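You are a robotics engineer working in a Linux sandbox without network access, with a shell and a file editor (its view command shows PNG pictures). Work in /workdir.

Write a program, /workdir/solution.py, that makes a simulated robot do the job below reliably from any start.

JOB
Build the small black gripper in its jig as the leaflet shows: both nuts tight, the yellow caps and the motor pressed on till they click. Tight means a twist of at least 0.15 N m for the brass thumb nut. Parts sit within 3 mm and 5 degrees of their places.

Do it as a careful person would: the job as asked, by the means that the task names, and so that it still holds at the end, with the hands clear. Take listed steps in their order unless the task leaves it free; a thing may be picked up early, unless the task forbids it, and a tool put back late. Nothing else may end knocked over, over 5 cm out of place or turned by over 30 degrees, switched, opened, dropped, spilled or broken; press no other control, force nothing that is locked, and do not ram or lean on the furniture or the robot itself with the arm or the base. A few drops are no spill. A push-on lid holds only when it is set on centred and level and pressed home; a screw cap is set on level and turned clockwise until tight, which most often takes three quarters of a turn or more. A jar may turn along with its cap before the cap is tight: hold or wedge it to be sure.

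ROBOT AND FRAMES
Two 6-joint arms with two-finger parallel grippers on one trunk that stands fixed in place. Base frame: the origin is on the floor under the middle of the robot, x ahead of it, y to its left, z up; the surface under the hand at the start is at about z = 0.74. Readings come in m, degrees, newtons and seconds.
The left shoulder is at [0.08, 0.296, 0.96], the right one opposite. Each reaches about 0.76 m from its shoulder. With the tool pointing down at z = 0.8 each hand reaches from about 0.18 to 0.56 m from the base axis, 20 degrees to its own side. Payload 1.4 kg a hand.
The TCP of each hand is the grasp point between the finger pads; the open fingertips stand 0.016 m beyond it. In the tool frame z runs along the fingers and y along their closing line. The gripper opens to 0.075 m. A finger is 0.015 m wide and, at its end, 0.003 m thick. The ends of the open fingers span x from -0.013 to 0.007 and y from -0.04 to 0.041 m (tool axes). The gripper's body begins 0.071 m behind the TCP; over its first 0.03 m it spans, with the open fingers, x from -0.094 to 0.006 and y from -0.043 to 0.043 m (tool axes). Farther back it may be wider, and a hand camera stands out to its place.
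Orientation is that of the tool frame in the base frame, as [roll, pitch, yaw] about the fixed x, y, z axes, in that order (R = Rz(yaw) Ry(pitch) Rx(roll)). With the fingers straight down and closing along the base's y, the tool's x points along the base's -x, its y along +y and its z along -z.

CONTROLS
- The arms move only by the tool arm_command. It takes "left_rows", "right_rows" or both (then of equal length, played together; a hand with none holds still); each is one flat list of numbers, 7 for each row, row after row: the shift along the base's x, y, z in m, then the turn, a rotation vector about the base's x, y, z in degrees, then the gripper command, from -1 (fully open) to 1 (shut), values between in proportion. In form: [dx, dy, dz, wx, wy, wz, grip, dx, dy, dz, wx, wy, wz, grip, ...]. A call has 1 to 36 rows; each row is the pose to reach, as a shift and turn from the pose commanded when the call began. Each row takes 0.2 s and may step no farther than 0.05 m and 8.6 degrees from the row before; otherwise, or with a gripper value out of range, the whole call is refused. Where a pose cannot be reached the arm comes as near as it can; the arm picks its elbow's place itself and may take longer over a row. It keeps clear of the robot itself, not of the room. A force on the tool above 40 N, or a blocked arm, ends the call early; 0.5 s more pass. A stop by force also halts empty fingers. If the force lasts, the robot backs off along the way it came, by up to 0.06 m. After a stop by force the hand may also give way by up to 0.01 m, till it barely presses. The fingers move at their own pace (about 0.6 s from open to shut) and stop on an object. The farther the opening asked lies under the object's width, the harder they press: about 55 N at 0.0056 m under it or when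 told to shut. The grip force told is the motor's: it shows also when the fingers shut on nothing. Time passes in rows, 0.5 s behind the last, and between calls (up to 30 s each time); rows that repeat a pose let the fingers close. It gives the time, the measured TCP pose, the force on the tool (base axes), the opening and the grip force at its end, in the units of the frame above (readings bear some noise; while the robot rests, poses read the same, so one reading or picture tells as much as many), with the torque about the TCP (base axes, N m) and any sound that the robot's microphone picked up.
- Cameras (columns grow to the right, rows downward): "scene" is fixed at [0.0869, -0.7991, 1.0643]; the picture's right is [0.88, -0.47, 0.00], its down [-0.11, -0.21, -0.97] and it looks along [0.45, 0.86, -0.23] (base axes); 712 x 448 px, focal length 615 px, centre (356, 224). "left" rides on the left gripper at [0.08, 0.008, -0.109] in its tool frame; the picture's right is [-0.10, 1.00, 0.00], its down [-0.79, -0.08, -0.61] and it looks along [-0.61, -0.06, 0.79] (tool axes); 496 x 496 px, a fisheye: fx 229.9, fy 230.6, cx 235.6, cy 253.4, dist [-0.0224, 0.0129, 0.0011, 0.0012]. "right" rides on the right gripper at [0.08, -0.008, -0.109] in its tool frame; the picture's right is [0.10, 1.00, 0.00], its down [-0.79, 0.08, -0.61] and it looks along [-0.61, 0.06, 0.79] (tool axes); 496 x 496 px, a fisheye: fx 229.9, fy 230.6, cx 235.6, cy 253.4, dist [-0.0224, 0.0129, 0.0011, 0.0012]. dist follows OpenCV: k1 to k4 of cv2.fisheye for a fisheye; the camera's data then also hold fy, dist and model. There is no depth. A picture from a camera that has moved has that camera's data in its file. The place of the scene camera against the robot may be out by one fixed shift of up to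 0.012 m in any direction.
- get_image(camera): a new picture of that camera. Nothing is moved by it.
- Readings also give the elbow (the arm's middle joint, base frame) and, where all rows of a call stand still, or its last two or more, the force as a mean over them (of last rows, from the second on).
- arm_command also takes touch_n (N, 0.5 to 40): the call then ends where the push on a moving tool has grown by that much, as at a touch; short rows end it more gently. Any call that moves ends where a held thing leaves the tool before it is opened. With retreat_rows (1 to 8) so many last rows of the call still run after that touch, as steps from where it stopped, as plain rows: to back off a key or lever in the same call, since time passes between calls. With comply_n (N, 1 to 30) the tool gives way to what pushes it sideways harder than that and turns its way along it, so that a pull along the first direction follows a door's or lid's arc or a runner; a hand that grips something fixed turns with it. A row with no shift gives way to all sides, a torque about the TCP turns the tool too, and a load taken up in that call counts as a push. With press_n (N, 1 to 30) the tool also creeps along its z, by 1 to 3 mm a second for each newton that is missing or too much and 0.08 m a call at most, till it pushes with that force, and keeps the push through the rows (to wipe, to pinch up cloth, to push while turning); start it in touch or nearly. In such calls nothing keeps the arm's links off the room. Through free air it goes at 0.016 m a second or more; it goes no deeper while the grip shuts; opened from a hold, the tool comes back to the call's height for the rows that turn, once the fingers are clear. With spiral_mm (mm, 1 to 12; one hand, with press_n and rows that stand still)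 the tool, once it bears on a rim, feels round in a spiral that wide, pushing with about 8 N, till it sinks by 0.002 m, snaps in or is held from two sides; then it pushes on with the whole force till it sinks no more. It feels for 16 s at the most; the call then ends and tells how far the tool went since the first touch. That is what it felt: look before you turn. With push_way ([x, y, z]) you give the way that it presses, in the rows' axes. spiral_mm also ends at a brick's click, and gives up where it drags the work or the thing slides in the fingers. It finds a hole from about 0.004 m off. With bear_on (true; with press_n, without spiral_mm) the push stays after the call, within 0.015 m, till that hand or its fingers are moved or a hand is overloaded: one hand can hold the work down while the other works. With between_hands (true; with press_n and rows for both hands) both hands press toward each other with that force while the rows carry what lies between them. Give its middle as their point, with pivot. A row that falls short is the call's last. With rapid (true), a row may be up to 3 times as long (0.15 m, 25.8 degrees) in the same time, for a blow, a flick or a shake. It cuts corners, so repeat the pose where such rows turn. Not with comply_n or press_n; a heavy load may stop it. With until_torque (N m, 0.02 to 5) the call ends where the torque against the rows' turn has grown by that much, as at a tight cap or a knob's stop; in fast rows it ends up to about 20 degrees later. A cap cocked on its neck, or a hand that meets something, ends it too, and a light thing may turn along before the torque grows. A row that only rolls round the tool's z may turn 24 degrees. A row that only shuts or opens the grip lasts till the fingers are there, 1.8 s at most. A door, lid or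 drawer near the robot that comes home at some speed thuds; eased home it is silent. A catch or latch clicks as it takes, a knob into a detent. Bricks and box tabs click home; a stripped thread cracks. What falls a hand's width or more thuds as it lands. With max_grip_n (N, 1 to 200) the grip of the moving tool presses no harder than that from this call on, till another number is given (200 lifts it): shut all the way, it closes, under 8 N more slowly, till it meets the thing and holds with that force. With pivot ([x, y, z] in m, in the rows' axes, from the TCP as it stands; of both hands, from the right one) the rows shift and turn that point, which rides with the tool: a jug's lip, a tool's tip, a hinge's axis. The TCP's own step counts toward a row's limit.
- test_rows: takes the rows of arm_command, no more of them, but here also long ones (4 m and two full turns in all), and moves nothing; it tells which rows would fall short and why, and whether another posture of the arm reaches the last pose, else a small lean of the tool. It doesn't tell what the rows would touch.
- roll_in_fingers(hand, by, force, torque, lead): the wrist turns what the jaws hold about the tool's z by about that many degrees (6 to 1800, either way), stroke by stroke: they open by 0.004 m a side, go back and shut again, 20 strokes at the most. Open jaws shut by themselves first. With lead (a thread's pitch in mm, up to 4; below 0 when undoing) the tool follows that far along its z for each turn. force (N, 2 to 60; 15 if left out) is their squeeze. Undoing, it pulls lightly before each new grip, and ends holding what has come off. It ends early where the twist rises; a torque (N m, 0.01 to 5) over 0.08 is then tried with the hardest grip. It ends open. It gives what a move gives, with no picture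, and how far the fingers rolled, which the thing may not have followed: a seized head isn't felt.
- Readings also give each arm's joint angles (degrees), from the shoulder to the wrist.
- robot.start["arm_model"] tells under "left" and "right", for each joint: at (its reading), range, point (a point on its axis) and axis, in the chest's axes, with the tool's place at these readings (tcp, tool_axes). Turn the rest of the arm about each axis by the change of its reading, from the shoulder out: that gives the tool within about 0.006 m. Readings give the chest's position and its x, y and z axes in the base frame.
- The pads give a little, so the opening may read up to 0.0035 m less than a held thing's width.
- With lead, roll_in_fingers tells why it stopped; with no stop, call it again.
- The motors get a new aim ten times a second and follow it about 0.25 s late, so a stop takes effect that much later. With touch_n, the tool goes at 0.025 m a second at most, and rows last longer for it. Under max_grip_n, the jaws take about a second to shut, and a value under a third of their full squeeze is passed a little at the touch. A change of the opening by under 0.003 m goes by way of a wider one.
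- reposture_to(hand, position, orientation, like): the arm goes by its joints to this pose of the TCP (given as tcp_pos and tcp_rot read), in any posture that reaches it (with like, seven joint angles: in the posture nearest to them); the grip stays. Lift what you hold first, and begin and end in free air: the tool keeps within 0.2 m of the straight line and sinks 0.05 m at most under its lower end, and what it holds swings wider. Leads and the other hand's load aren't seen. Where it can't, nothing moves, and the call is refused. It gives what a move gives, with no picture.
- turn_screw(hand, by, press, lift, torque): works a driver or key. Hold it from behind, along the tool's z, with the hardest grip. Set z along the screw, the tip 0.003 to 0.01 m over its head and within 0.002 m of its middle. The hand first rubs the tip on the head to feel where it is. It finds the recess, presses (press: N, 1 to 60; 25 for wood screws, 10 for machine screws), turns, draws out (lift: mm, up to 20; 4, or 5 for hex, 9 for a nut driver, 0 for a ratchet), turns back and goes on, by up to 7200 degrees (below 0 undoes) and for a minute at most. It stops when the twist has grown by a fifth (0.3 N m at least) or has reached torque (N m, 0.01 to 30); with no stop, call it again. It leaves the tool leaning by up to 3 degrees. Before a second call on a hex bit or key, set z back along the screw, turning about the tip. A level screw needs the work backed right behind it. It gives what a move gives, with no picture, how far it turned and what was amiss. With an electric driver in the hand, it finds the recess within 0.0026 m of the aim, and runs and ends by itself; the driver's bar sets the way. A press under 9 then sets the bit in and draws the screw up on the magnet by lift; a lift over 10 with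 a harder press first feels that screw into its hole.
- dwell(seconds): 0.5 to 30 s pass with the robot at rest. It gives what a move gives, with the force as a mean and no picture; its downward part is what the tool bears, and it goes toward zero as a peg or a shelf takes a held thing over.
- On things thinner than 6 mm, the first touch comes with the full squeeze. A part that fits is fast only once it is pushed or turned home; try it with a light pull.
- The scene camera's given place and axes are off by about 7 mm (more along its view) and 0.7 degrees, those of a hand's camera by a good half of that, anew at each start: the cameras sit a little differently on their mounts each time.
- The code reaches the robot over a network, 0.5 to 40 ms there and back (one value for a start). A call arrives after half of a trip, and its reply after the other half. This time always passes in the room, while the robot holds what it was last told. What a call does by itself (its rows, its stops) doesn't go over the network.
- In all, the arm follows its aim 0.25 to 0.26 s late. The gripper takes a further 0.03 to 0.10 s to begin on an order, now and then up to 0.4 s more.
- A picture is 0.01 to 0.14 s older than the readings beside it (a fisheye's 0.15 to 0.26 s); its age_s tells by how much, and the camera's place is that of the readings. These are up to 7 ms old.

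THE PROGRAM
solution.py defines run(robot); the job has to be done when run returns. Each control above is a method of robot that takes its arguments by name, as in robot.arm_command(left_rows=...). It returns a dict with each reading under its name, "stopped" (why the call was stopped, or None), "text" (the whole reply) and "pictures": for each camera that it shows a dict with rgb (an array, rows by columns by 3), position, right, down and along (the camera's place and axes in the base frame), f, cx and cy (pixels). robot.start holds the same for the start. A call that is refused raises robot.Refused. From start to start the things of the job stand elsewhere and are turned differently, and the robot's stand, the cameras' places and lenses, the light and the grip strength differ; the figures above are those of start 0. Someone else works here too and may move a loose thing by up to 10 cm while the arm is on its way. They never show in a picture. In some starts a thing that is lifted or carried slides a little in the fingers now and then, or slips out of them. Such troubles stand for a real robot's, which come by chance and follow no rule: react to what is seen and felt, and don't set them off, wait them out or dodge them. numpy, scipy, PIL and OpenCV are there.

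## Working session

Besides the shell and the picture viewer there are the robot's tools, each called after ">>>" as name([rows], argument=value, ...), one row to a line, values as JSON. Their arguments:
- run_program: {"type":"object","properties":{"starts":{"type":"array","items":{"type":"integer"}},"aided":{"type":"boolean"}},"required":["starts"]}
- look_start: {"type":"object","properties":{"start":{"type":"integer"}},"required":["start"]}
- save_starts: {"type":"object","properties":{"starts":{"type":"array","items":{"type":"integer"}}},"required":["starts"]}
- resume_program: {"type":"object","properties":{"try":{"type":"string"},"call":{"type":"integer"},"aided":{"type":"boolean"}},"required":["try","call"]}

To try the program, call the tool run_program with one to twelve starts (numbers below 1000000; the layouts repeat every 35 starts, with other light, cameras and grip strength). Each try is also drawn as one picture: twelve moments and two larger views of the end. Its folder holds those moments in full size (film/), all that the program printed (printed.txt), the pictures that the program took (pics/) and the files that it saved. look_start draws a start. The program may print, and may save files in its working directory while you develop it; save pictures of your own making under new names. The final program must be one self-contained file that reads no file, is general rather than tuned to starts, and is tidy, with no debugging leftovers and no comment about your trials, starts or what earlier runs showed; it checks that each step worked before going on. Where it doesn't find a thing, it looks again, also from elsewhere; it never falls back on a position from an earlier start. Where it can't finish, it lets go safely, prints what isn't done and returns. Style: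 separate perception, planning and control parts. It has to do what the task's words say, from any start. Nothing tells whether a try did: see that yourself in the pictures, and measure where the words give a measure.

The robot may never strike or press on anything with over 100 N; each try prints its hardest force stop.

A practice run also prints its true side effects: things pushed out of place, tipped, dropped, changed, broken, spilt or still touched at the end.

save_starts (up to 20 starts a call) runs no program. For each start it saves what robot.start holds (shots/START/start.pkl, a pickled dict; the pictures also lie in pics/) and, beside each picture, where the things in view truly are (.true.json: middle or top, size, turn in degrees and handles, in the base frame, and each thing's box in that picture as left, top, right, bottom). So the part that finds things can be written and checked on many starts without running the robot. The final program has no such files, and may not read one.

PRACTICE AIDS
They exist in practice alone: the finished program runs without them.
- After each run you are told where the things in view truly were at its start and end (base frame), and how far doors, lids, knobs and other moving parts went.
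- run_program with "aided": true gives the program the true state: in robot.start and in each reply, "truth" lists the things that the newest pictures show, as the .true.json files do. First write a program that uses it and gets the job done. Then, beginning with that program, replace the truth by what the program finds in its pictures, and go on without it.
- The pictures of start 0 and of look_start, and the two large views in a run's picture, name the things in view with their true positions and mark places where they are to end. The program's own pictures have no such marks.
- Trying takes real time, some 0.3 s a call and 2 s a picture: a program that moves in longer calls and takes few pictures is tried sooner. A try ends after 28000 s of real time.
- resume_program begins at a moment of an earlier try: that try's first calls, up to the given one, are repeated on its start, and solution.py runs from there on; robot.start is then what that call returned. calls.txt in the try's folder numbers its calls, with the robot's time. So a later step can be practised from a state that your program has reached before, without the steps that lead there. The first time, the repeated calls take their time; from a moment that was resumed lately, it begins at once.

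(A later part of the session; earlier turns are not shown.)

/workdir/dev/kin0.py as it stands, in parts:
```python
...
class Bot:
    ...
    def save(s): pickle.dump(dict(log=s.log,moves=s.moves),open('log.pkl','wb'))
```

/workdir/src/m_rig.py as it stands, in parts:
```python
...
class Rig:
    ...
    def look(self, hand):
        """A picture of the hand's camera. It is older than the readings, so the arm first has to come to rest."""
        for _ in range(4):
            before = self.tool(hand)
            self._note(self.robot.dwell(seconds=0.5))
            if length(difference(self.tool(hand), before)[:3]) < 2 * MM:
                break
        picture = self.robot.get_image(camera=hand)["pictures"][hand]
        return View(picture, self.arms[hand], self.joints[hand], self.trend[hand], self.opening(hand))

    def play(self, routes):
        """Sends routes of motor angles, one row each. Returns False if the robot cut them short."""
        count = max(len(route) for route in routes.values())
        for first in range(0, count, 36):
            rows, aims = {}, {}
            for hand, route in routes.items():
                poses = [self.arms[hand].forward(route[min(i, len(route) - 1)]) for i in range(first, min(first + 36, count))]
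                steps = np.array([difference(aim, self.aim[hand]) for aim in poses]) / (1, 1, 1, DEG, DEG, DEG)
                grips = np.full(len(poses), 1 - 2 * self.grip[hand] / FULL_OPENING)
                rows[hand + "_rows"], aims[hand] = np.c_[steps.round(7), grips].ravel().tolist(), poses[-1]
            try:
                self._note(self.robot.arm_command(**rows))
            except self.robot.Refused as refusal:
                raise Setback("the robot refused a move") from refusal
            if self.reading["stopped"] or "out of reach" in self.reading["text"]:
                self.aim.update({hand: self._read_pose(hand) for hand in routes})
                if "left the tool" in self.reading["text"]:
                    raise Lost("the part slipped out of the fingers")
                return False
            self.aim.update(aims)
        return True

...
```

View /workdir/runs/036_start22/film.png

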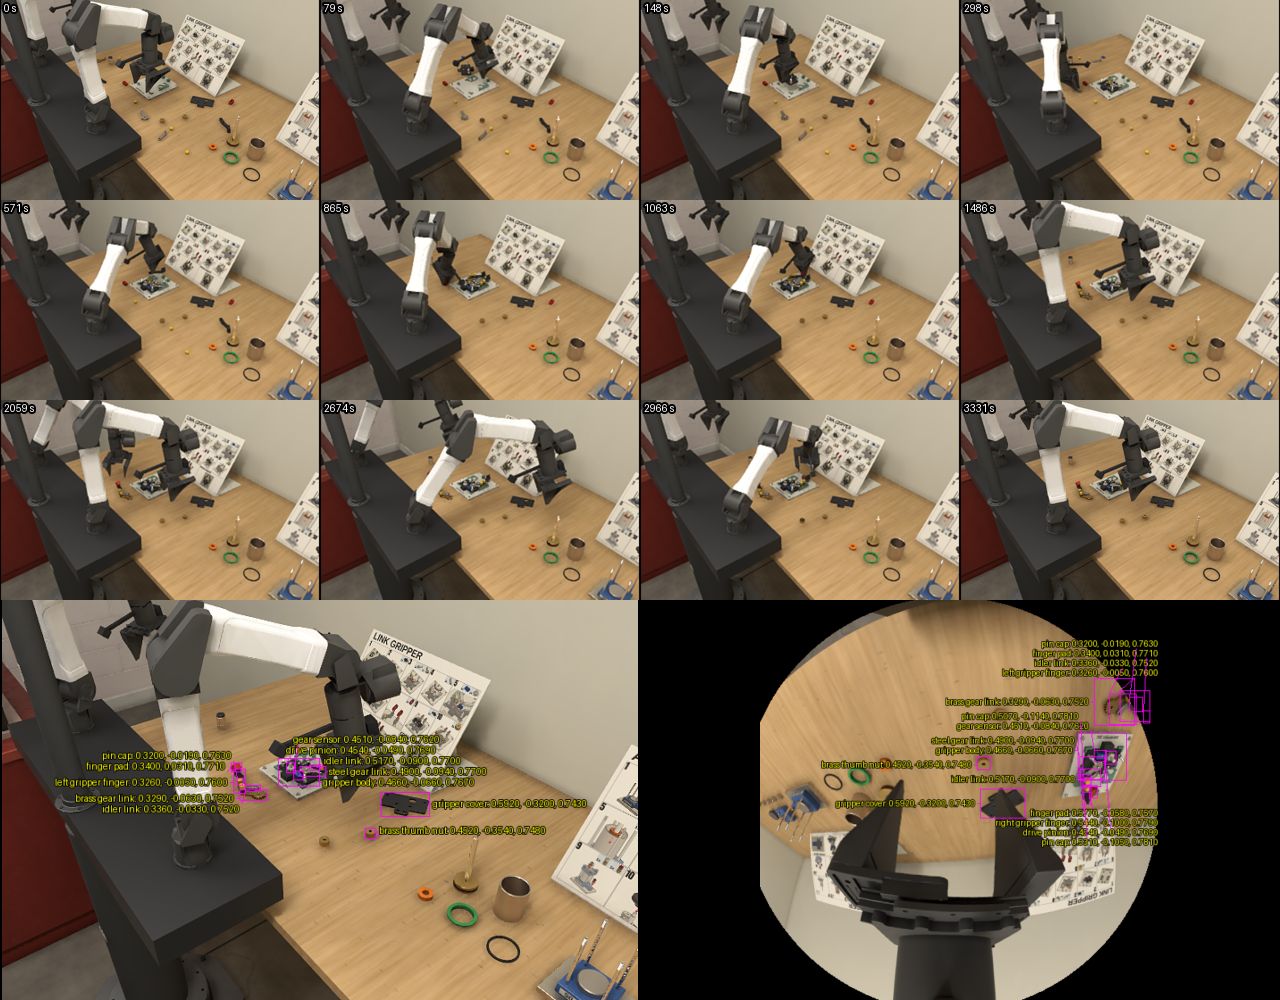

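```bash
cd /workdir && wc -l src/*.py && cat src/n_builder.py | sed -n 1,420p
```

```text
   112 src/a_geometry.py
   229 src/b_shape.py
   115 src/c_arm.py
   188 src/c_things.py
   199 src/d_vision.py
   141 src/e_calibrate.py
   191 src/f_detect.py
   155 src/g_bench.py
    90 src/h_terrain.py
   314 src/i_grasps.py
    76 src/j_routes.py
   158 src/m_rig.py
   689 src/n_builder.py
  2657 total
# ======================================================================================
# Control: doing the job
# ======================================================================================

TIGHT_TWIST = 0.38
MOST_DRIFT, MOST_SLIP = 4.7 * MM, 8 * MM
NARROW_OPENING = 25 * MM
FAINT_SCORE = 0.3
RISKY_COST = 25
FREE_TURNS, MOST_TURNS = 4.5, 10
MOST_ATTEMPTS, MOST_RESEATS, MOST_REPAIRS, MOST_PECKS = 20, 3, 8, 15


class Hunch:
    """How likely a seat lies off where it was seen: ahead, aside, and turned (all in mm).

    A small part in a leaning hand skids ahead as it lands, so the best aim is a little behind.
    """

    def __init__(self, kind, tilt):
        ahead, aside, skid = (2.0, 1.1, 2.4) if kind is PAD else (1.5, 0.8, 1.3 * (kind.shape.radius < 40 * MM))
        spread = (3.0 if tilt > 42 * DEG else ahead, aside, 0.6 if kind.period >= np.pi else 0.1)
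        offsets = lattice(*[(4 * size, 0.5) if size > 0.1 else None for size in spread])
        self.offsets = offsets - (skid * np.sin(tilt), 0, 0)
        self.belief = (1 + length(offsets / spread) ** 2 / 4) ** -3.5

    def best(self):
        return self.offsets[self.belief.argmax()]

    def rule_out(self, offset):
        self.belief *= 1 - 0.8 * np.exp(-0.5 * length((self.offsets - offset) / (1.3, 1.0, 1.0)) ** 2)


class Load:
    """A part in a hand: where it sits in the fingers, and where against the hand's reckoned pose."""

    def __init__(self, transfer, in_hand, doubt):
        part, grasp = transfer.part, transfer.grasp
        self.part, self.grasp, self.hand, self.doubt = part, grasp, grasp.hand, doubt
        self.refuge = part.place if part.on_table else transfer.goal
        self.pivot = pose(PAD_POINT, tool_rotation(0, grasp.tilt).T)
        settled = self.slip(in_hand) * (1, 0, 1, 0, 1, grasp.round)
        self.in_hand = self.reckoned = self.pivot @ nudged(np.eye(4), settled) @ inverse(grasp.tool @ self.pivot)

    def slip(self, in_hand):
        """How the part sits against the plan: ahead, aside and up, and turned about these."""
        return difference(inverse(self.pivot) @ in_hand @ self.grasp.tool @ self.pivot, np.eye(4))

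    def seen_in(self, view, ahead, up, pitch):
        """The part's pose in the hand as the view shows it, and its score, given how far off it may be (mm, degrees)."""
        hand = view.camera @ inverse(view.arm.mount())
        yaw = 0.01 if self.part.kind.period == 0 else 4 if self.grasp.round else 0.8
        spread = np.array([ahead, 0.5, up, 0.4, pitch, yaw]) * UNITS
        seen = fit_thing(view, Freedom(Thing(self.part.kind, hand @ self.in_hand), spread, hand @ self.pivot))
        return inverse(hand) @ seen.place, seen.score

    def watch(self, view):
        """The part's pose in the hand after a carry, in which it may have slid."""
        slid, slid_score = self.seen_in(view, 1.5, 4, 3)
        held, held_score = self.seen_in(view, 1.2, self.doubt, 1.3)
        DEBUG("held", self.slip(held) / U, held_score, self.slip(slid) / U, slid_score)
        pixels = [view.project(apply(inverse(view.arm.mount()) @ place, self.part.kind.shape.middle)) for place in (slid, held)]
        if slid_score < held_score + 0.08 or length(pixels[0] - pixels[1]) < 3.5:
            return held
        DEBUG("NOTE", "slid")
        self.in_hand, self.doubt = slid, 1.5
        return slid

    def tool_for(self, place, height):
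        return raised(place, height) @ inverse(self.reckoned)


class Builder:
    """Keeps track of where everything is, and works through the leaflet."""

    def __init__(self, robot):
        self.rig = Rig(robot)
        self.arms = self.rig.arms
        self.jig, self.table, self.surroundings = None, None, None
        self.loose, self.lost, self.built, self.load = [], [], {}, None

    def things(self, without=None):
        return [thing for thing in (self.jig, *self.built.values(), *self.loose) if thing is not without]

    def terrain(self, without=None):
        return Terrain(self.surroundings, self.things(without))

    def steps_left(self):
        return [step for step in STEPS.values() if step.label not in self.built]

    def missing(self):
        """How many more parts of each kind the job needs than are known."""
        needed = collections.Counter(step.kind for step in STEPS.values())
        return needed - collections.Counter(thing.kind.upright for thing in self.things())

    def look_round(self, variant):
        views = []
        for poses in survey_poses(self.arms, variant):
            self.rig.follow({hand: [tool] for hand, tool in poses.items()})
            views += [self.rig.look(hand) for hand in HANDS]
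        return views

    def survey(self):
        """Finds the jig, the arms' errors, the parts, and whatever else stands on the table."""
        rig, views, close_ups = self.rig, [], []
        for variant in range(3):
            views += self.look_round(variant)
            place = calibrate(self.arms, views)
            if place is not None:
                break
        else:
            raise GivenUp("the jig is nowhere to be seen")
        self.jig = Thing(JIG, place)
        for hand, arm in self.arms.items():
            rig.follow({OTHER[hand]: [rest_pose(self.arms[OTHER[hand]])]})
            for tool in calibration_poses(arm, self.jig):
                rig.follow({hand: [tool]})
                close_ups.append(rig.look(hand))
        refined = calibrate(self.arms, views + close_ups, place)
        self.jig.place = place if refined is None else refined
        self.loose = find_parts(views, WHOLE_TABLE, self.missing(), [self.jig])
        self.table, self.surroundings = survey_surroundings(views, Terrain.COARSE, self.things())

    def limb(self, hand):
        return cKDTree(limb_points(self.arms[hand], self.rig.tool(hand)))

    def travel(self, hand, goal, load=None):
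        """Moves the hand to the goal by a free way. Empty fingers close up if there is none otherwise."""
        rig, terrain = self.rig, self.terrain(load and load.part)
        points = hand_points(round(max(rig.grip[hand], rig.opening(hand)) / MM))
        if load:
            points = np.vstack([points, apply(load.in_hand, load.part.kind.shape.sole[::3])])
        route = plan_route(self.arms[hand], terrain, rig.tool(hand), goal, points, self.limb(OTHER[hand]))
        if route:
            rig.lag[hand] = np.zeros(6)
            rig.follow({hand: route}, 0.7 if load else 1.0)
        elif rig.grip[hand] > NARROW_OPENING:
            rig.set_grip(hand, NARROW_OPENING)
            self.travel(hand, goal)
        else:
            raise Setback("there is no free way")

    def park(self, hand):
        rest = rest_pose(self.arms[hand])
        self.rig.grip[hand] = FULL_OPENING
        if length(self.rig.tool(hand)[:3, 3] - rest[:3, 3]) > 0.02:
            self.travel(hand, rest)

    def look_from(self, hand, tools):
        """Yields a view from each of the poses to which there is a free way."""
        self.park(OTHER[hand])
        self.rig.grip[hand] = FULL_OPENING
        for tool in tools:
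            try:
                self.travel(hand, tool)
            except Setback:
                continue
            yield self.rig.look(hand)

    def nearest_hand(self, point):
        return min(HANDS, key=lambda hand: length(point - self.arms[hand].base))

    def close_ups(self, point):
        hand = self.nearest_hand(point)
        return self.look_from(hand, close_up_poses(self.arms[hand], point))

    def examine(self, found, views):
        """A part that has been found on the table, made sure of from nearby; it may turn out to lie on another side."""
        part = fit_any_side(found, nearest_views([*views, *self.close_ups(found.middle)], found.middle, 3) or views[:1])
        DEBUG("search", found.score, part.middle / MM, part.score, part.kind.rest[2, :3], TRUE(part))
        return part

    def seek_on_table(self, kind, views, grid):
        """Yields the parts of the kind that the views show on any of their sides."""
        for found in find_parts(views, grid, dict.fromkeys(sides_of(kind), 1), self.things()):
            if self.table[Terrain.COARSE.cells(found.middle)]:
                part = self.examine(found, views)
                if part.score > 0.33:
                    yield part

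    def seek_on_work(self, kind):
        """Yields the part of the kind that lies on the work, if one shows there."""
        def masks_of(views, *hidden_by):
            for view in views:
                fit_work(view, self.jig, [], [*things, *hidden_by])
                yield view, unexplained(view, things, Terrain.COARSE, self.table)

        things, masks = self.things(), {}
        for hand, arm in self.arms.items():
            masks.update(masks_of(self.look_from(hand, search_poses(arm, self.jig.middle))))
        terrain = Terrain(np.zeros_like(self.surroundings), things)
        seats = [(kind, (self.jig.place @ step.seat)[None]) for step in self.steps_left() if step.kind is kind]
        patches = [terrain.rests_near(kind, self.jig.middle[:2] + Terrain.PATCH * steps) for steps in lattice((1, 1), (1, 1))]
        if masks:
            found = find_on_work(itertools.chain(seats, *patches), masks, things)
            masks.update(masks_of(self.close_ups(found.middle), found))
            part = best_fit([found], masks, things)
            DEBUG("onwork", found.score, part.middle / MM, part.score, part.kind.rest[2, :3], tilt_of(part.place) / DEG, TRUE(part))
            if part.score > least_score(kind):
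                yield part

    def search_near(self, part):
        """Looks for a lost part round the place where it last was, and then everywhere."""
        hand, kind = self.nearest_hand(part.middle), part.kind.upright
        views = list(self.look_from(hand, search_poses(self.arms[hand], part.middle)))
        for found in self.seek_on_table(kind, views, Grid.around(part.middle, 0.2)):
            if found.score > 0.48:
                self.loose.append(found)
                return
        self.search_table(0, kind)

    def search_table(self, variant, kind):
        """Looks for all loose parts anew, and with special care for one of the kind."""
        for hand in HANDS:
            self.park(hand)
        views, self.loose = self.look_round(variant), []
        self.loose = find_parts(views, WHOLE_TABLE, self.missing(), self.things())
        self.loose = [self.examine(part, views) if part.kind is kind else part
                      for part in self.loose if part.kind is not kind or part.score > FAINT_SCORE]
        if self.missing()[kind]:
            self.loose += sorted([*self.seek_on_table(kind, views, WHOLE_TABLE), *self.seek_on_work(kind)], key=merit)[-1:]
        self.table, self.surroundings = survey_surroundings(views, Terrain.COARSE, self.things())
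        DEBUG("NOTE", "resurvey", len(self.missing()))

    def touch_table(self, hand, tool):
        """Lowers the finger tips from just above the pose until they touch. Returns the height that they read."""
        for depth in (4 * MM, 9 * MM):
            error = self.rig.ease(hand, raised(tool, -depth), 0.08)
            DEBUG("touch", error / U)
            if error[2] < -2.5 * MM:
                break
        self.rig.relax(hand)
        return apply(self.rig.tool(hand), FINGER_TIP)[:, 2].min()

    def spot(self, part, view, tool, depth):
        """Notes where a close view shows a part on the table, and makes sure that the tool's pose planned for it still serves."""
        seen = find_again(part, view, self.things(part), depth)
        change = difference(seen.place, part.place)
        planned, needed = posture_costs(view.arm, np.array([tool, seen.place @ inverse(part.place) @ tool]))
        DEBUG("hover", (change / U)[[0, 1, 2, 5]], seen.score)
        if seen.score < FAINT_SCORE:
            raise Lost("the part is no longer where it was")
        part.place = seen.place
        if length(change[:2]) > 12 * MM or abs(change[5]) > 20 * DEG or needed > max(planned + 3, STRETCH_COST / 2):
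            raise Moved("the part lies otherwise than it did")

    def reach_on_table(self, part, grasp):
        """Brings the fingers round a part on the table. Returns its pose, and how sure its height is (mm)."""
        rig, hand = self.rig, grasp.hand
        view, can_touch = rig.look(hand), grasp.tilt <= FLATTEST_TILT
        self.spot(part, view, part.place @ grasp.tool, 0.7 * MM if can_touch else 3 * MM)
        place = part.place
        terrain, lowest = self.terrain(), raised(place @ grasp.tool, -grasp.level)
        openings = [opening for opening in (grasp.opening(ROOMY), grasp.opening(2 * ROOMY)) if can_touch
                    and (grasp.level < 4 * MM or terrain.clearance(lowest[None], hand_points(round(opening / MM)))[0] > 1)]
        rig.grip[hand] = openings[0] if openings else grasp.opening(ROOMY)
        target = lowest if openings else place @ grasp.tool
        for height, speed, learn in ((0.022, 0.3, 0.6), (0.008, 0.12, 0.4)):
            rig.ease(hand, raised(target, height), speed, learn)
        if openings:
            floor = self.touch_table(hand, target)
            place = fit_level(part.kind, raised(place, floor - place[2, 3]), [view], 4 * MM, 0.05 * MM, 0.1).place
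            DEBUG("floor", (floor - TABLE) / MM, difference(place @ grasp.tool, rig.tool(hand)) / U)
        if grasp.level:
            rig.settle(hand, place @ grasp.tool)
        elif length(difference(place @ grasp.tool, rig.tool(hand))[:2]) > 2.5 * MM:
            rig.ease(hand, raised(place @ grasp.tool, 0.006), 0.08, 0.5)
            place = raised(place, self.touch_table(hand, place @ grasp.tool) - place[2, 3])
        return place, 0.4 if openings else 1.5

    def reach_on_work(self, part, grasp):
        """Brings the fingers round a part that rests on other things. Returns as reach_on_table does."""
        rig, hand = self.rig, grasp.hand
        view, others = rig.look(hand), [self.jig, *self.built.values()]
        fit_work(view, self.jig, [], [part, *others])
        seen = fit_thing(view, Freedom(part, np.array([1, 1, 1, 2, 2, 2]) * UNITS), others)
        DEBUG("perched", difference(seen.place, part.place) / U, seen.score, TRUE(seen))
        if seen.score < 0.8 * least_score(part.kind):
            raise Lost("the part is no longer where it was")
        place = view.reckoned_camera() @ inverse(view.camera) @ seen.place
        rig.grip[hand] = grasp.opening(CRAMPED)
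        rig.ease(hand, place @ raised(grasp.tool, 0.03), 0.3, 0.6)
        for height in (0.018, 0):
            rig.settle(hand, place @ raised(grasp.tool, height))
        return place, 1.5

    def pick(self, transfer):
        rig, part, grasp, hand = self.rig, transfer.part, transfer.grasp, transfer.grasp.hand
        part.place = transfer.source
        self.park(OTHER[hand])
        rig.grip[hand] = FULL_OPENING
        self.travel(hand, raised(part.place @ grasp.tool, HOVER))
        place, doubt = self.reach_on_table(part, grasp) if part.on_table else self.reach_on_work(part, grasp)
        rig.set_grip(hand, 0.0)
        if not grasp.width - 3 * MM < rig.opening(hand) < grasp.span + 1.5 * MM:
            DEBUG("shut", rig.opening(hand) / MM)
            self.let_go(hand, min(rig.opening(hand) + RELEASE, FULL_OPENING))
            raise Lost("the fingers missed the part")
        load = self.load = Load(transfer, inverse(rig.tool(hand)) @ place, doubt)
        before = load.slip(load.in_hand)  # dev
        load.in_hand, _ = load.seen_in(rig.look(hand), 1.5, doubt, 0.5)
        load.reckoned = load.in_hand
        DEBUG("shut", rig.opening(hand) / MM, before / U, load.slip(load.in_hand) / U, _, TRUE(Thing(part.kind, rig.tool(hand) @ load.in_hand)))
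        if length(load.slip(load.in_hand)[:3]) > MOST_SLIP:
            self.let_go(hand, grasp.opening(RELEASE))
            raise Lost("the part sits badly in the fingers")
        if part.on_table:
            rig.ease(hand, raised(place @ grasp.tool, HOVER), 0.3)
        else:
            self.draw_off(hand)
        return load

    def shove(self, shove):
        """Pushes a part across the table with the shut fingers."""
        rig, hand, part = self.rig, shove.hand, shove.part
        DEBUG("== shove", hand, 0.0, 180 - tilt_of(shove.start) / DEG, shove.way / MM)
        self.park(OTHER[hand])
        rig.set_grip(hand, 0.0)
        self.travel(hand, raised(shove.start, HOVER))
        before = part.middle
        self.spot(part, rig.look(hand), shove.start, 0.7 * MM)
        start = pose(part.middle - before) @ shove.start
        for height, speed, learn in ((0.022, 0.3, 0.6), (0.008, 0.12, 0.4)):
            rig.ease(hand, raised(start, height), speed, learn)
        self.touch_table(hand, start)
        start[2, 3] = rig.tool(hand)[2, 3]
        for share in np.linspace(0.2, 1, 5):
            rig.ease(hand, pose(share * shove.way) @ start, 0.1, 0.5)
            DEBUG("push", difference(rig.tool(hand), pose(share * shove.way) @ start) / U, rig.reading[hand + "_wrist_force"])
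        self.draw_off(hand)
        part.place = pose(shove.shift) @ part.place
        self.lose(part)

    def find_seat(self, step, view, hidden_by=()):
        labels = sorted({"body", *(base for base, _ in step.anchors)} & set(self.built))
        bases = fit_work(view, self.jig, [self.built[label] for label in labels], [*self.built.values(), *hidden_by])
        return seat_on(step, self.jig, dict(zip(labels, bases)))

    def inspect(self, step, load):
        """Looks where the part is in the hand, and the hand against the work. Returns the seat."""
        view, tool = self.rig.look(load.hand), self.rig.tool(load.hand)
        in_hand = load.watch(view)
        seat = self.find_seat(step, view, [Thing(step.kind, tool @ in_hand)])
        load.reckoned = inverse(tool) @ view.camera @ inverse(view.arm.mount()) @ in_hand
        DEBUG("watch", load.slip(in_hand) / U, TRUE(Thing(step.kind, tool @ in_hand)), "seat", (difference(inverse(self.jig.place) @ seat, step.seat) / U)[[0, 1, 5]], "cam", difference(tool @ load.reckoned, tool @ in_hand)[:3] / MM)
        return seat

    def set_down(self, load, place):
        """Puts the part on the table. If it has slid too far for the arm to follow, the hand goes down as first planned."""
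        if self.arms[load.hand].leeway(np.array([load.tool_for(place, 0), load.tool_for(place, HOVER)])).min() < 2 * DEG:
            load.reckoned = inverse(load.grasp.tool)
        self.travel(load.hand, load.tool_for(place, HOVER), load)
        self.lower(load, place)

    def lower(self, load, place):
        rig, hand = self.rig, load.hand
        rig.ease(hand, load.tool_for(place, 0.012), 0.25, 0.6)
        rig.ease(hand, load.tool_for(place, -0.004), 0.08)
        DEBUG("set", self.gap(load, place) / U, rig.opening(hand) / MM)
        self.let_go(hand, load.grasp.opening(RELEASE))
        load.part.place = place

    def let_go(self, hand, opening):
        """Opens the fingers with the arm at ease, and lifts them clear."""
        rig = self.rig
        rig.relax(hand)
        self.load, start = None, rig.tool(hand)
        rig.set_grip(hand, opening)
        rig.lift(hand, start, 0.015, 0.1)
        rig.lift(hand, start, HOVER, 0.3)

    def gap(self, load, goal):
        """How far the held part is from the goal."""
        return difference(self.rig.tool(load.hand) @ load.reckoned, goal)

    def stir(self, load, goal, height, force, radius, turn, rows):
        """Lowers the part to the height and pushes with the force, while working it round in a spiral."""
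        rig, hand = self.rig, load.hand
        swells, phases = np.r_[np.linspace(0.15, 1, rows - 2), 0.5, 0][:, None], 0.95 * np.arange(rows)
        ways = np.c_[np.cos(phases), np.sin(phases), np.zeros(rows)]
        steps = swells * np.c_[radius * ways, turn * np.sin(0.6 * phases)[:, None] * UP]
        aims = rig.aim_for(hand, np.array([load.tool_for(nudged(goal, step), height) for step in steps]))
        forces = force * np.minimum(np.arange(1, rows + 1) / 3, 1)[:, None] * (0.5 * np.minimum(swells * radius / (2 * MM), 1) * ways - UP)
        strain = self.arms[hand].strain(rig.joints[hand], goal[:3, 3], forces)
        rig.play({hand: np.vstack([rig.paced(hand, aims[-1:], 0.05), aims + strain])})
        DEBUG("stir", height / MM, force, radius / MM, self.gap(load, goal) / U)
        return self.gap(load, goal)[2]

    def feel_on(self, step, load, turn):
        """Pecks at the seat until the part goes over its pins, with a new look now and then. Returns the seat as felt."""
        rig, hand, rim = self.rig, load.hand, step.kind.shape.radius
        goal, bite = self.inspect(step, load) @ turn, step.depth - (4 * MM if step.depth > 10 * MM else 3 * MM)
        keyed, hunch = step.kind.period >= np.pi, Hunch(step.kind, load.grasp.tilt)
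        axes = rot_z(yaw_of(rig.tool(hand) @ load.pivot))
        for count in range(MOST_PECKS):
            offset = hunch.best()
            shift = np.r_[axes[:, :2] @ offset[:2], 0, 0, offset[2] / rim] * MM
            if count:
                rig.ease(hand, load.tool_for(nudged(goal, shift), step.depth + 0.018), 0.12)
            rig.ease(hand, load.tool_for(nudged(goal, shift), step.depth + 0.009), 0.07, 0.3 if count else 0.5)
            if count % (2 if step.kind is PAD else 5) == 0:  # a pad drags its finger about
                goal = self.inspect(step, load) @ turn
            rig.ease(hand, load.tool_for(nudged(goal, shift), step.depth + 0.003), 0.04)
            height = self.stir(load, nudged(goal, shift), bite, 1.5, 1.5 * MM, 0.7 * MM / rim * keyed, 9)
            DEBUG("peck", offset, (axes.T @ self.gap(load, goal)[:3]) / MM)
            if height < bite:
                return nudged(goal, self.gap(load, goal) * (1, 1, 0, 0, 0, keyed))
            hunch.rule_out(offset)
        raise Setback("the part does not go on")

    def push_home(self, step, load, goal):
        """Works the part down its pins. Returns whether it has arrived."""
        clicks = step.kind in (CAP, MOTOR)
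        for force in (1.5, 3, 5, 8):
            if clicks and self.rig.has_heard("snap"):
                break
            turn = 1.5 * MM / step.kind.shape.radius if force > 2 else 0
            height = self.stir(load, nudged(goal, self.gap(load, goal) * (0.7, 0.7, 0, 0, 0, 0.7)), -MM, force, MM, turn, 10)
            if length(self.gap(load, goal)[:2]) > MOST_DRIFT and not self.rig.has_heard("snap"):
                raise Setback("the part has gone down beside its pins")
```

```bash
cd /workdir && sed -n 420,700p src/n_builder.py
```

```text
                raise Setback("the part has gone down beside its pins")
            if not clicks and height < 2 * MM:
                break
        return self.rig.has_heard("snap") if clicks else height < 4.5 * MM

    def draw_off(self, hand):
        """Lifts the held part gently off whatever it has gone over."""
        rig = self.rig
        rig.relax(hand)
        start = rig.tool(hand)
        rig.lift(hand, start, 0.02, 0.04)
        rig.lift(hand, start, HOVER, 0.2)

    def insert(self, step, load, drawn):
        """Sets the held part on at its drawn seat and lets it go."""
        rig, hand = self.rig, load.hand
        self.travel(hand, load.tool_for(drawn, HOVER), load)
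        rig.ease(hand, load.tool_for(drawn, step.depth + 0.018), 0.2, 0.6)
        rig.heard.clear()
        felt = self.feel_on(step, load, inverse(self.jig.place @ step.seat) @ drawn)
        if not self.push_home(step, load, felt):
            raise Setback("the part does not go down")
        if step.kind is NUT:
            self.start_thread(load, felt)
        elif step.kind is PAD:
            self.stir(load, drawn, MM, 0.0, MM, 0, 8)  # takes the finger to the middle of its play
        self.let_go(hand, load.grasp.opening(RELEASE))
        load.part.place = drawn

    def check_seat(self, step, part, hand):
        """Looks at a part that has been set on, and notes where it is. Returns the verdict of fit_seated.

        Where the part does not show, it is looked at from other sides too.
        """
        turn = inverse(self.jig.place @ step.seat) @ part.place
        for view in itertools.chain([self.rig.look(hand)], self.close_ups(part.middle)):
            seat = self.find_seat(step, view, [part]) @ turn
            seen, verdict = fit_seated(view, part.kind, seat, {self.jig, *self.built.values()} - {part})
            DEBUG("seated", difference(seen.place, seat) / U, seen.score, verdict, step.label, TRUE(Thing(step.kind, seat)))
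            if verdict != "unseen":
                break
        if verdict == "askew":
            part.place = seen.place
        return verdict

    def review(self):
        """Makes sure that the parts which nothing holds down are still in their seats. Returns whether all are."""
        for label, part in reversed(list(self.built.items())):
            if is_exposed(label, self.built) and self.check_seat(STEPS[label], part, self.nearest_hand(self.jig.middle)) == "unseen":
                self.note(STEPS[label], "the part has come out of its seat")
                self.lost.append(self.built.pop(label))
        return not self.lost

    def swing(self, grasp, places, force=0.0):
        """Carries the hand round with the nut's poses, bearing down with the force. Returns the twist on it."""
        hand, axis = grasp.hand, places[0][:3, 3]
        arm = self.arms[hand]
        aims = [joints + arm.strain(joints, axis, -force * UP) for joints in arm.joints_for(places @ grasp.tool)]
        self.rig.play({hand: self.rig.paced(hand, aims, 1.1)})
        return self.rig.twist(hand, axis)

    def start_thread(self, load, goal):
        """Gives the nut a first turn before it is let go."""
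        felt = pose((self.rig.tool(load.hand) @ inverse(load.grasp.tool))[:3, 3])
        for places in free_strokes(self.arms, self.terrain(load.part), load.grasp, felt):
            turns = np.array([wrapped(yaw_of(goal) - yaw_of(place)) for place in places])
            if ((turns > 0) & (turns < 15 * DEG)).any():
                self.swing(load.grasp, places[(turns > 0) & (turns < 45 * DEG)], 1.5)

    def stroke(self, grasp, places, pace):
        """Turns the nut through the poses, so many at a time. Returns whether it has become tight."""
        rig, hand = self.rig, grasp.hand
        done, twist = 1, 0.0
        seen = []  # dev
        rig.set_grip(hand, 0.0)
        try:
            if abs(rig.opening(hand) - grasp.width) > 4 * MM:
                raise Setback("the fingers missed the nut")
            while done < len(places) and twist < TIGHT_TWIST:
                count = 1 if twist > TIGHT_TWIST / 2 else pace
                twist = self.swing(grasp, places[done:done + count], 1.0)
                seen.append(round(twist * 100))  # dev
                done += count
            DEBUG("turn", *seen, rig.opening(hand) / MM, (difference(rig.tool(hand) @ inverse(grasp.tool), places[0]) / U)[:3])
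        finally:
            rig.set_grip(hand, grasp.opening(NUT_SPARE))
        return twist >= TIGHT_TWIST

    def reach_nut(self, step, part):
        """Brings the open fingers round a nut on its stud. Returns the grasp, and the nut's poses in a stroke."""
        rig, halfway = self.rig, pose(-THREAD / 2 * UP)
        grasp, places = plan_stroke(self.arms, self.terrain(part), self.jig.place @ step.seat @ halfway)
        if len(places) < 7:
            raise GivenUp("there is no room to turn the nut")
        hand, middle = grasp.hand, len(places) // 2
        DEBUG("stroke", hand, grasp.tilt / DEG, len(places) * 7 - 7)
        self.park(OTHER[hand])
        rig.grip[hand] = FULL_OPENING
        self.travel(hand, raised(places[middle] @ grasp.tool, HOVER))
        view = rig.look(hand)
        seat = self.find_seat(step, view, [part])
        places[:, :3, 3] = (view.reckoned_camera() @ inverse(view.camera) @ seat @ halfway)[:3, 3]
        rig.grip[hand] = grasp.opening(NUT_SPARE)
        for height, speed in ((0.025, 0.3), (0, 0.12)):
            rig.ease(hand, raised(places[middle] @ grasp.tool, height), speed)
        self.swing(grasp, places[middle::-1])
        return grasp, places

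    def screw_down(self, step, part):
        """Runs the nut down stroke by stroke, feeling for the twist more often as it nears the cover.

        Returns whether the nut is tight and down.
        """
        turns = 0.0
        for _ in range(3):
            try:
                grasp, places = self.reach_nut(step, part)
                while turns < MOST_TURNS and not self.stroke(grasp, places, 7 if turns < FREE_TURNS else 2):
                    turns += (len(places) - 1) * STROKE_STEP / (2 * np.pi)
                    self.swing(grasp, places[::-1])
            except Setback as setback:
                self.note(step, setback)
                continue
            finally:
                self.lift_hands()
            if turns >= MOST_TURNS:
                break
            DEBUG("NOTE", "tight %.1f" % turns)
            part.place = raised(self.jig.place @ step.seat, -THREAD)
            if self.check_seat(step, part, grasp.hand) == "right" or turns > FREE_TURNS:
                return True
        if 1 < turns < MOST_TURNS:
            raise GivenUp("the nut does not run down")
        return False

    def lift_hands(self):
        for hand in HANDS:
            if self.rig.tool(hand)[2, 3] < TABLE + 0.09:
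                self.draw_off(hand)

    def recover(self):
        """Clears up after a setback: lifts the hands, and puts down what is held, to be looked at afresh."""
        self.lift_hands()
        if self.load:
            part = self.load.part
            self.set_down(self.load, self.load.refuge)
            self.lose(part)

    def lose(self, part):
        """Notes that a part has to be looked for; one that fell is sought under the hand."""
        if self.load:
            part.place, self.load = flat_pose(*self.rig.tool(self.load.hand)[:2, 3], TABLE), None
        if part in self.loose:
            self.loose.remove(part)
            self.lost.append(part)

    def choose_move(self, step, failed, surveys, last_move):
        """The next carry for the step; risky carries take turns with pushes. Parts that are lost or out of reach are looked for."""
        while self.lost:
            self.search_near(self.lost.pop())
        while True:
            parts = [part for part in self.loose if part.kind.upright is step.kind]
            transfers = [plan_transfer(self.arms, self.terrain(part), self.table, part, self.jig.place @ step.seat, failed)
                         for part in [part for part in parts if not part.on_table] or parts]
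            move = min(filter(None, transfers), key=lambda transfer: transfer.cost, default=None)
            if not move or (move.cost > RISKY_COST and not isinstance(last_move, Shove)):
                shoves = (plan_shove(self.arms, self.terrain(part), self.terrain(), self.table, part) for part in parts)
                move = next(filter(None, shoves), move)
            if move:
                return move
            if not surveys:
                raise GivenUp(f"there is no {step.kind.name} " + ("within reach" if parts else "to be seen"))
            self.search_table(surveys.pop(), step.kind)

    def carry(self, step, transfer):
        """Makes the transfer. Returns whether the part has gone on at its seat."""
        DEBUG("==", step.label, transfer.grasp.hand, transfer.grasp.width / MM, transfer.grasp.tilt / DEG, transfer.final, transfer.cost)
        load = self.pick(transfer)
        if transfer.final:
            self.insert(step, load, transfer.goal)
        else:
            self.set_down(load, transfer.goal)
            if not transfer.part.on_table:
                self.lose(transfer.part)  # it has been turned over, and settles in its own way
        return transfer.final

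    def finish(self, step, transfer, last_chance):
        """Checks a part that has gone on, and tightens it if it is a nut. Returns whether it may stay."""
        part = transfer.part
        if step.kind in (CAP, MOTOR):
            return True
        verdict = self.check_seat(step, part, transfer.grasp.hand)
        if step.kind is NUT and self.screw_down(step, part):
            return True
        if verdict == "unseen":
            raise Lost("the part has not stayed in its seat")
        return step.kind is not NUT and (verdict == "right" or last_chance)

    @staticmethod
    def note(step, setback):
        print(f"{step.label}: {setback}")
        DEBUG("setback", setback)

    def do_step(self, step):
        """Brings a part to the step's seat, and tries again after setbacks. Breaks off if an earlier part has come out."""
        failed, surveys, seatings, move = [], [0, 2, 1], 0, None
        upset, doubtful = False, step.kind is COVER
        for _ in range(MOST_ATTEMPTS):
            try:
                if upset:
                    self.recover()
                upset, move = False, self.choose_move(step, failed, surveys, move)
                if isinstance(move, Shove):
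                    self.shove(move)
                    continue
                if doubtful and move.final and not self.review():
                    return
                if self.carry(step, move):
                    seatings += 1
                    if self.finish(step, move, seatings > MOST_RESEATS):
                        self.loose.remove(move.part)
                        self.built[step.label] = Thing(step.kind, raised(self.jig.place @ step.seat, -THREAD * (step.kind is NUT)))
                        return
                    DEBUG("NOTE", "reseat")
            except Setback as setback:
                self.note(step, setback)
                upset = doubtful = True
                if isinstance(setback, Lost):
                    self.lose(move.part)
                    SAVE(self, "lost", step.label)
                if isinstance(move, Transfer) and not isinstance(setback, Moved):
                    failed.append(move.grasp)
        raise GivenUp("too many attempts have failed")

    def build(self):
        """Works through the leaflet, and goes back to any step whose part has come out again."""
        for _ in range(len(STEPS) + MOST_REPAIRS):
            to_do = self.steps_left()
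            if to_do:
                self.do_step(to_do[0])
                SAVE(self, to_do[0].label)
            elif self.review():
                return
        raise GivenUp("parts keep coming out of their seats")

    def withdraw(self):
        """Puts down what is held, if need be right where it is, and takes both hands clear."""
        with contextlib.suppress(Setback):
            self.recover()
        with contextlib.suppress(Setback):
            if self.load:
                place = self.rig.tool(self.load.hand) @ self.load.reckoned
                self.lower(self.load, raised(place, self.terrain(self.load.part).level_under(self.load.part.kind, place) - place[2, 3]))
        for hand in HANDS:
            with contextlib.suppress(Setback):
                self.park(hand)


def run(robot):
    cv2.setNumThreads(1)
    builder = Builder(robot)
    try:
        builder.survey()
        builder.build()
        print("The gripper is built.")
    except (GivenUp, Setback) as reason:
        left = [step.label for step in builder.steps_left()]
        print(f"Stopped, because {reason}. Not done: {', '.join(left) or 'the last check'}.")
    if builder.table is not None:
        builder.withdraw()
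```

```bash
cd /workdir && cat src/m_rig.py; ls runs/036_start22/pics | head -12; awk '$2>1040 && $2<1400' runs/036_start22/calls.txt | tr '\n' ';' | sed 's/arm_command/A/g; s/get_image/IMG/g; s/ s / /g'
```

```text
# ======================================================================================
# Control: moving the arms
# ======================================================================================


class Setback(Exception):
    """A step did not work out this time."""


class Lost(Setback):
    """A part is not where it was thought to be."""


class Moved(Setback):
    """A part has been found elsewhere, so that the plan for it no longer holds."""


class GivenUp(Exception):
    """The job cannot be finished."""


def within_reach(joints):
    if not np.isfinite(joints).all():
        raise Setback("a pose is out of reach")
    return joints


class Rig:
    """The robot's two arms, driven in true poses."""

    ROW_SHIFT, ROW_TURN = 0.04, 7.5 * DEG
    FRICTION = np.array([0.13, 0.42, 0.17, 0.14, 0.17, 0.18]) * DEG
    JITTER = np.array([0.12, 0.6, 1.5, 1.5, 0.5, 0.5]) * DEG

    def __init__(self, robot):
        self.robot, self.reading = robot, robot.start
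        self.arms = {hand: Arm(hand, robot.start["chest position"]) for hand in HANDS}
        self.aim = {hand: self._read_pose(hand) for hand in HANDS}
        self.joints = {hand: self.arms[hand].backward(self.aim[hand]) for hand in HANDS}
        self.trend = {hand: np.zeros(6) for hand in HANDS}
        self.grip = {hand: FULL_OPENING for hand in HANDS}
        self.lag = {hand: np.zeros(6) for hand in HANDS}
        self.heard = []

    def _read_pose(self, hand):
        turn = Rotation.from_euler("xyz", self.reading[hand + "_tcp_rot"], degrees=True)
        return pose(self.reading[hand + "_tcp_pos"], turn.as_matrix())

    def tool(self, hand):
        return self.arms[hand].tool(self.joints[hand], self.trend[hand])

    def opening(self, hand):
        return self.reading[hand + "_gripper_width"]

    def twist(self, hand, point):
        """The torque on the tool about the vertical through the point."""
        lever = self.tool(hand)[:3, 3] - point
        return self.reading[hand + "_moment"][2] + np.cross(lever, self.reading[hand + "_wrist_force"])[2]

    def has_heard(self, sound):
        return any(sound in line for line in self.heard)

    def _note(self, reading):
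        self.reading = reading
        for hand, arm in self.arms.items():
            joints = arm.backward(self._read_pose(hand))
            self.trend[hand] = np.clip(self.trend[hand] + (joints - self.joints[hand]) / (0.25 * DEG), -1, 1)
            self.joints[hand] = joints
        self.heard += [line for line in reading["text"].splitlines() if line.startswith("heard")]

    def look(self, hand):
        """A picture of the hand's camera. It is older than the readings, so the arm first has to come to rest."""
        for _ in range(4):
            before = self.tool(hand)
            self._note(self.robot.dwell(seconds=0.5))
            if length(difference(self.tool(hand), before)[:3]) < 2 * MM:
                break
        picture = self.robot.get_image(camera=hand)["pictures"][hand]
        return View(picture, self.arms[hand], self.joints[hand], self.trend[hand], self.opening(hand))

    def play(self, routes):
        """Sends routes of motor angles, one row each. Returns False if the robot cut them short."""
        count = max(len(route) for route in routes.values())
        for first in range(0, count, 36):
            rows, aims = {}, {}
            for hand, route in routes.items():
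                poses = [self.arms[hand].forward(route[min(i, len(route) - 1)]) for i in range(first, min(first + 36, count))]
                steps = np.array([difference(aim, self.aim[hand]) for aim in poses]) / (1, 1, 1, DEG, DEG, DEG)
                grips = np.full(len(poses), 1 - 2 * self.grip[hand] / FULL_OPENING)
                rows[hand + "_rows"], aims[hand] = np.c_[steps.round(7), grips].ravel().tolist(), poses[-1]
            try:
                self._note(self.robot.arm_command(**rows))
            except self.robot.Refused as refusal:
                raise Setback("the robot refused a move") from refusal
            if self.reading["stopped"] or "out of reach" in self.reading["text"]:
                self.aim.update({hand: self._read_pose(hand) for hand in routes})
                if "left the tool" in self.reading["text"]:
                    raise Lost("the part slipped out of the fingers")
                return False
            self.aim.update(aims)
        return True

    def paced(self, hand, waypoints, speed=1.0):
        """Rows that run through the motor angles from the present aim, easing in and out."""
        arm = self.arms[hand]
        corners = within_reach([arm.backward(self.aim[hand]), *waypoints])
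        path = np.vstack([np.linspace(start, end, int(abs(end - start).max() / (3 * DEG)) + 2)[:-1]
                          for start, end in zip(corners, corners[1:])] + [corners[-1]])
        poses = [arm.forward(joints) for joints in path]
        steps = np.array([difference(after, before) for before, after in zip(poses, poses[1:])])
        times = np.maximum(length(steps[:, :3]) / self.ROW_SHIFT, length(steps[:, 3:]) / self.ROW_TURN) / speed
        times = np.r_[0, np.cumsum(times + 1e-9)]
        rates = np.r_[0.5, np.ones(max(0, int(np.ceil(times[-1] - 1.3)))), 0.6, 0.2] if times[-1] > 0.4 else np.ones(1)
        moments = np.cumsum(rates) / rates.sum() * times[-1]
        return np.stack([np.interp(moments, times, angles) for angles in path.T], 1)

    def follow(self, waypoints, speed=1.0, rest=1):
        """Moves each hand through its true poses and lets it come to rest."""
        routes = {hand: self.paced(hand, self.arms[hand].joints_for(np.array(poses)), speed)
                  for hand, poses in waypoints.items()}
        if not self.play({hand: np.vstack([route] + [route[-1]] * rest) for hand, route in routes.items()}):
            raise Setback("a move was cut short")

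    def aim_for(self, hand, goals):
        """The motor angles to ask for, given the joints' friction and how they lately lagged."""
        joints = self.arms[hand].joints_for(goals) + self.trend[hand] * self.arms[hand].errors[17:]
        return within_reach(joints) + self.lag[hand] + self.FRICTION * np.tanh((joints - self.joints[hand]) / self.JITTER)

    def ease(self, hand, goal, speed, learn=0.0):
        """A fine move to a true pose. Returns the step that is left; learn tells how much to note it."""
        if self.play({hand: self.paced(hand, [self.aim_for(hand, goal)], speed)}):
            wanted, reached = self.arms[hand].joints_for(np.array([goal, self.tool(hand)]))
            self.lag[hand] += learn * np.nan_to_num((wanted - reached) / max(1, abs(wanted - reached).max() / (2 * DEG)))
        return difference(goal, self.tool(hand))

    def lift(self, hand, start, height, speed):
        """Goes straight up from the start by the height, or as far as the arm reaches."""
        tools = np.array([raised(start, share * height) for share in (0.25, 0.5, 0.75, 1)])
        for tool in tools[self.arms[hand].leeway(tools) > 0][-1:]:
            self.ease(hand, tool, speed)

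    def settle(self, hand, goal):
        """Creeps up on a true pose against the joints' friction."""
        for _ in range(4):
            error = self.ease(hand, goal, 0.08, 0.5)
            if abs(error[2]) < 0.8 * MM and length(error[:2]) < 2 * MM:
                break

    def relax(self, hand):
        """Takes the strain out of the arm, leaving it where it is."""
        self.play({hand: self.paced(hand, [self.joints[hand]], 0.4)})

    def set_grip(self, hand, opening):
        """Opens or shuts the fingers, with the arm at ease where it is."""
        self.grip[hand] = opening
        self.play({hand: [self.joints[hand]] * 4})


000_left.json
000_left.png
000_right.json
000_right.png
000_scene.json
000_scene.png
003_left.json
003_left.png
005_right.json
005_right.png
009_left.json
009_left.png
680 1041.7 A;681 1046.0 A;682 1046.7 A;683 1048.0 A;684 1050.0 A;685 1051.5 A;686 1052.5 dwell;687 1052.5 IMG;688 1054.2 A;689 1055.2 dwell;690 1055.3 IMG;691 1056.7 A;692 1058.6 A;693 1059.3 A;694 1061.8 A;695 1063.1 A;696 1064.4 A;697 1065.4 dwell;698 1065.4 IMG;699 1066.4 A;700 1070.2 A;701 1071.9 A;702 1076.7 A;703 1078.4 A;704 1080.3 A;705 1081.4 A;706 1082.7 A;707 1084.7 A;708 1086.2 A;709 1087.2 A;710 1088.2 dwell;711 1088.2 IMG;712 1089.7 A;713 1091.2 A;714 1093.0 A;715 1094.3 A;716 1095.0 A;717 1097.1 A;718 1098.4 A;719 1099.4 dwell;720 1099.4 IMG;721 1100.1 A;722 1104.1 A;723 1105.8 A;724 1110.7 A;725 1112.0 A;726 1113.0 dwell;727 1113.0 IMG;728 1115.9 A;729 1116.9 dwell;730 1116.9 IMG;731 1118.8 A;732 1122.5 A;733 1126.6 A;734 1130.2 A;735 1135.1 A;736 1135.8 A;737 1137.2 A;738 1139.1 A;739 1140.6 A;740 1141.6 dwell;741 1141.6 IMG;742 1145.3 A;743 1146.3 dwell;744 1146.3 IMG;745 1147.9 A;746 1149.4 A;747 1151.2 A;748 1152.3 A;749 1154.0 A;750 1154.7 A;751 1155.6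 A;752 1156.3 A;753 1157.7 A;754 1158.7 dwell;755 1158.7 IMG;756 1160.6 A;757 1166.2 A;758 1167.9 A;759 1170.4 A;760 1172.1 A;761 1173.4 A;762 1174.9 A;763 1176.4 A;764 1178.4 A;765 1179.4 dwell;766 1179.4 IMG;767 1180.3 A;768 1184.2 A;769 1185.9 A;770 1190.0 A;771 1193.6 A;772 1194.6 dwell;773 1194.6 IMG;774 1196.7 A;775 1197.7 dwell;776 1197.7 IMG;777 1201.7 A;778 1202.7 dwell;779 1202.7 IMG;780 1207.4 A;781 1208.4 dwell;782 1208.4 IMG;783 1214.7 A;784 1217.4 A;785 1218.4 dwell;786 1218.4 IMG;787 1219.4 dwell;788 1219.4 IMG;789 1221.7 A;790 1222.7 dwell;791 1222.7 IMG;792 1223.7 dwell;793 1223.8 IMG;794 1226.1 A;795 1227.1 dwell;796 1227.1 IMG;797 1228.1 dwell;798 1228.1 IMG;799 1230.2 A;800 1231.2 dwell;801 1231.2 IMG;802 1232.3 dwell;803 1232.3 IMG;804 1234.6 A;805 1235.6 dwell;806 1235.6 IMG;807 1236.6 dwell;808 1236.6 IMG;809 1238.9 A;810 1239.9 dwell;811 1239.9 IMG;812 1241.0 dwell;813 1241.0 IMG;814 1249.5 A;815 1254.4 A;816 1255.4 dwell;817 1255.4 IMG;818 1260.2 A;819 1261.2 dwell;820 1261.2 IMG;821 1267.0 A;822 1270.7 A;823 1271.7 dwell;824 1271.7 IMG;825 1274.9 A;826 1275.9 dwell;827 1275.9 IMG;828 1282.5 A;829 1286.9 A;830 1287.9 dwell;831 1287.9 IMG;832 1290.6 A;833 1291.6 dwell;834 1291.6 IMG;835 1295.2 A;836 1297.9 A;837 1298.9 dwell;838 1298.9 IMG;839 1301.5 A;840 1302.5 dwell;841 1302.5 IMG;842 1329.4 A;843 1330.4 dwell;844 1330.4 IMG;845 1333.8 A;846 1334.8 dwell;847 1334.8 IMG;848 1340.7 A;849 1344.0 A;850 1345.0 dwell;851 1345.0 IMG;852 1345.9 A;853 1349.8 A;854 1351.5 A;855 1355.6 A;856 1356.6 dwell;857 1356.6 IMG;858 1358.7 A;859 1359.7 dwell;860 1359.7 IMG;861 1362.7 A;862 1366.4 A;863 1367.4 dwell;864 1367.4 IMG;865 1373.0 A;866 1375.7 A;867 1376.7 dwell;868 1376.7 IMG;869 1377.8 dwell;870 1377.8 IMG;871 1380.1 A;872 1381.1 dwell;873 1381.1 IMG;874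 1382.1 dwell;875 1382.1 IMG;876 1384.4 A;877 1385.4 dwell;878 1385.4 IMG;879 1386.5 dwell;880 1386.5 IMG;881 1388.6 A;882 1389.6 dwell;883 1389.6 IMG;884 1390.6 dwell;885 1390.6 IMG;886 1393.0 A;887 1394.0 dwell;888 1394.0 IMG;889 1395.0 dwell;890 1395.0 IMG;891 1397.3 A;892 1398.3 dwell;893 1398.3 IMG;894 1399.3 dwell;895 1399.3 IMG;
```

```bash
cd /workdir && cat > dev/sheet.py <<'E'
import sys,glob,os
from PIL import Image,ImageDraw
run=sys.argv[1]; ns=[int(x) for x in sys.argv[2:]]
ims=[]
for n in ns:
    f=glob.glob(f'runs/{run}/pics/{n:03d}_*.png')[0]
    im=Image.open(f).convert('RGB'); ImageDraw.Draw(im).text((4,4),os.path.basename(f),fill=(255,255,0)); ims.append(im)
c=4 if len(ims)>6 else 3
W=Image.new('RGB',(496*c,496*((len(ims)+c-1)//c)))
for i,im in enumerate(ims): W.paste(im,(496*(i%c),496*(i//c)))
W.save('/tmp/a.png')
E
python dev/sheet.py 036_start22 687 690 698 711 720 727 730 741 744 755 766 773
```

```text
Traceback (most recent call last):
  File "/workdir/dev/sheet.py", line 6, in <module>
    f=glob.glob(f'runs/{run}/pics/{n:03d}_*.png')[0]
      ~~~~~~~~~~~~~~~~~~~~~~~~~~~~~~~~~~~~~~~~~~~^^^
IndexError: list index out of range
```

View /tmp/a.png

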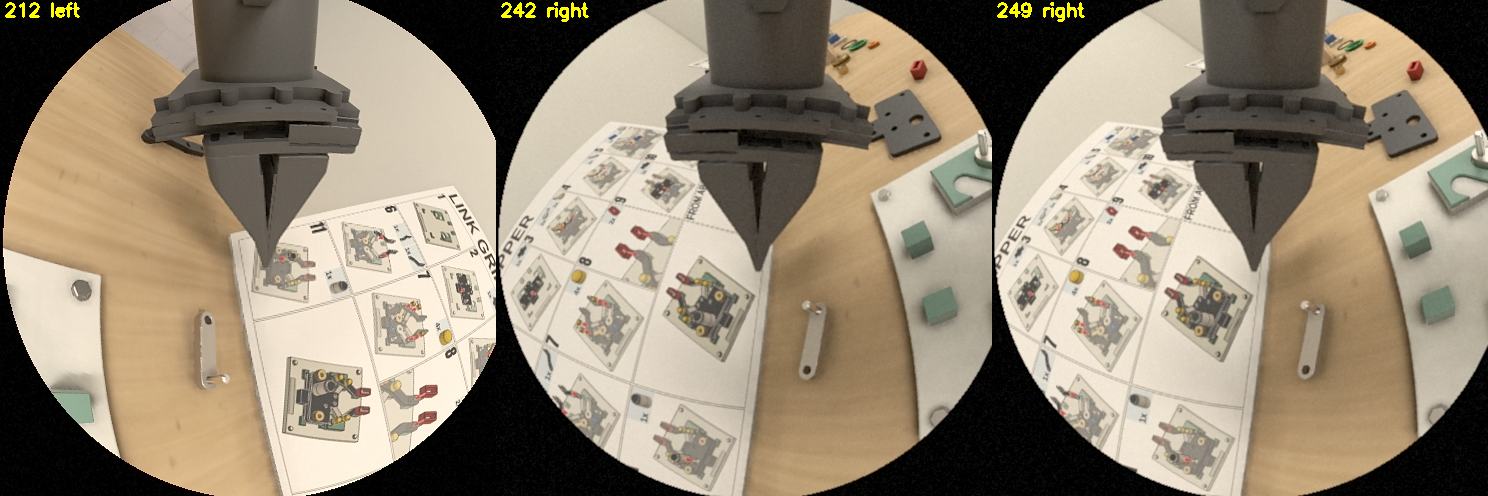

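```bash
cd /workdir && ls runs/036_start22/pics | grep png | sort -n | awk -F_ '$1>560 && $1<860' | tr '\n' ' '; ls dev/sheet.py
```

```text
569_left.png 581_right.png 593_right.png 598_right.png 601_right.png 611_right.png 623_right.png 628_right.png 631_right.png 641_right.png 644_right.png 652_right.png 665_right.png 674_right.png 679_right.png 682_right.png 693_right.png 696_right.png 702_right.png 716_right.png 724_right.png 729_right.png 732_right.png 742_right.png 745_right.png 754_right.png 767_right.png 776_right.png 783_right.png 786_right.png 798_right.png 801_right.png 812_right.png 823_right.png 831_left.png 834_left.png 837_left.png 840_left.png 844_left.png 846_right.png 849_left.png 851_right.png 854_left.png 856_right.png 859_left.png dev/sheet.py
```

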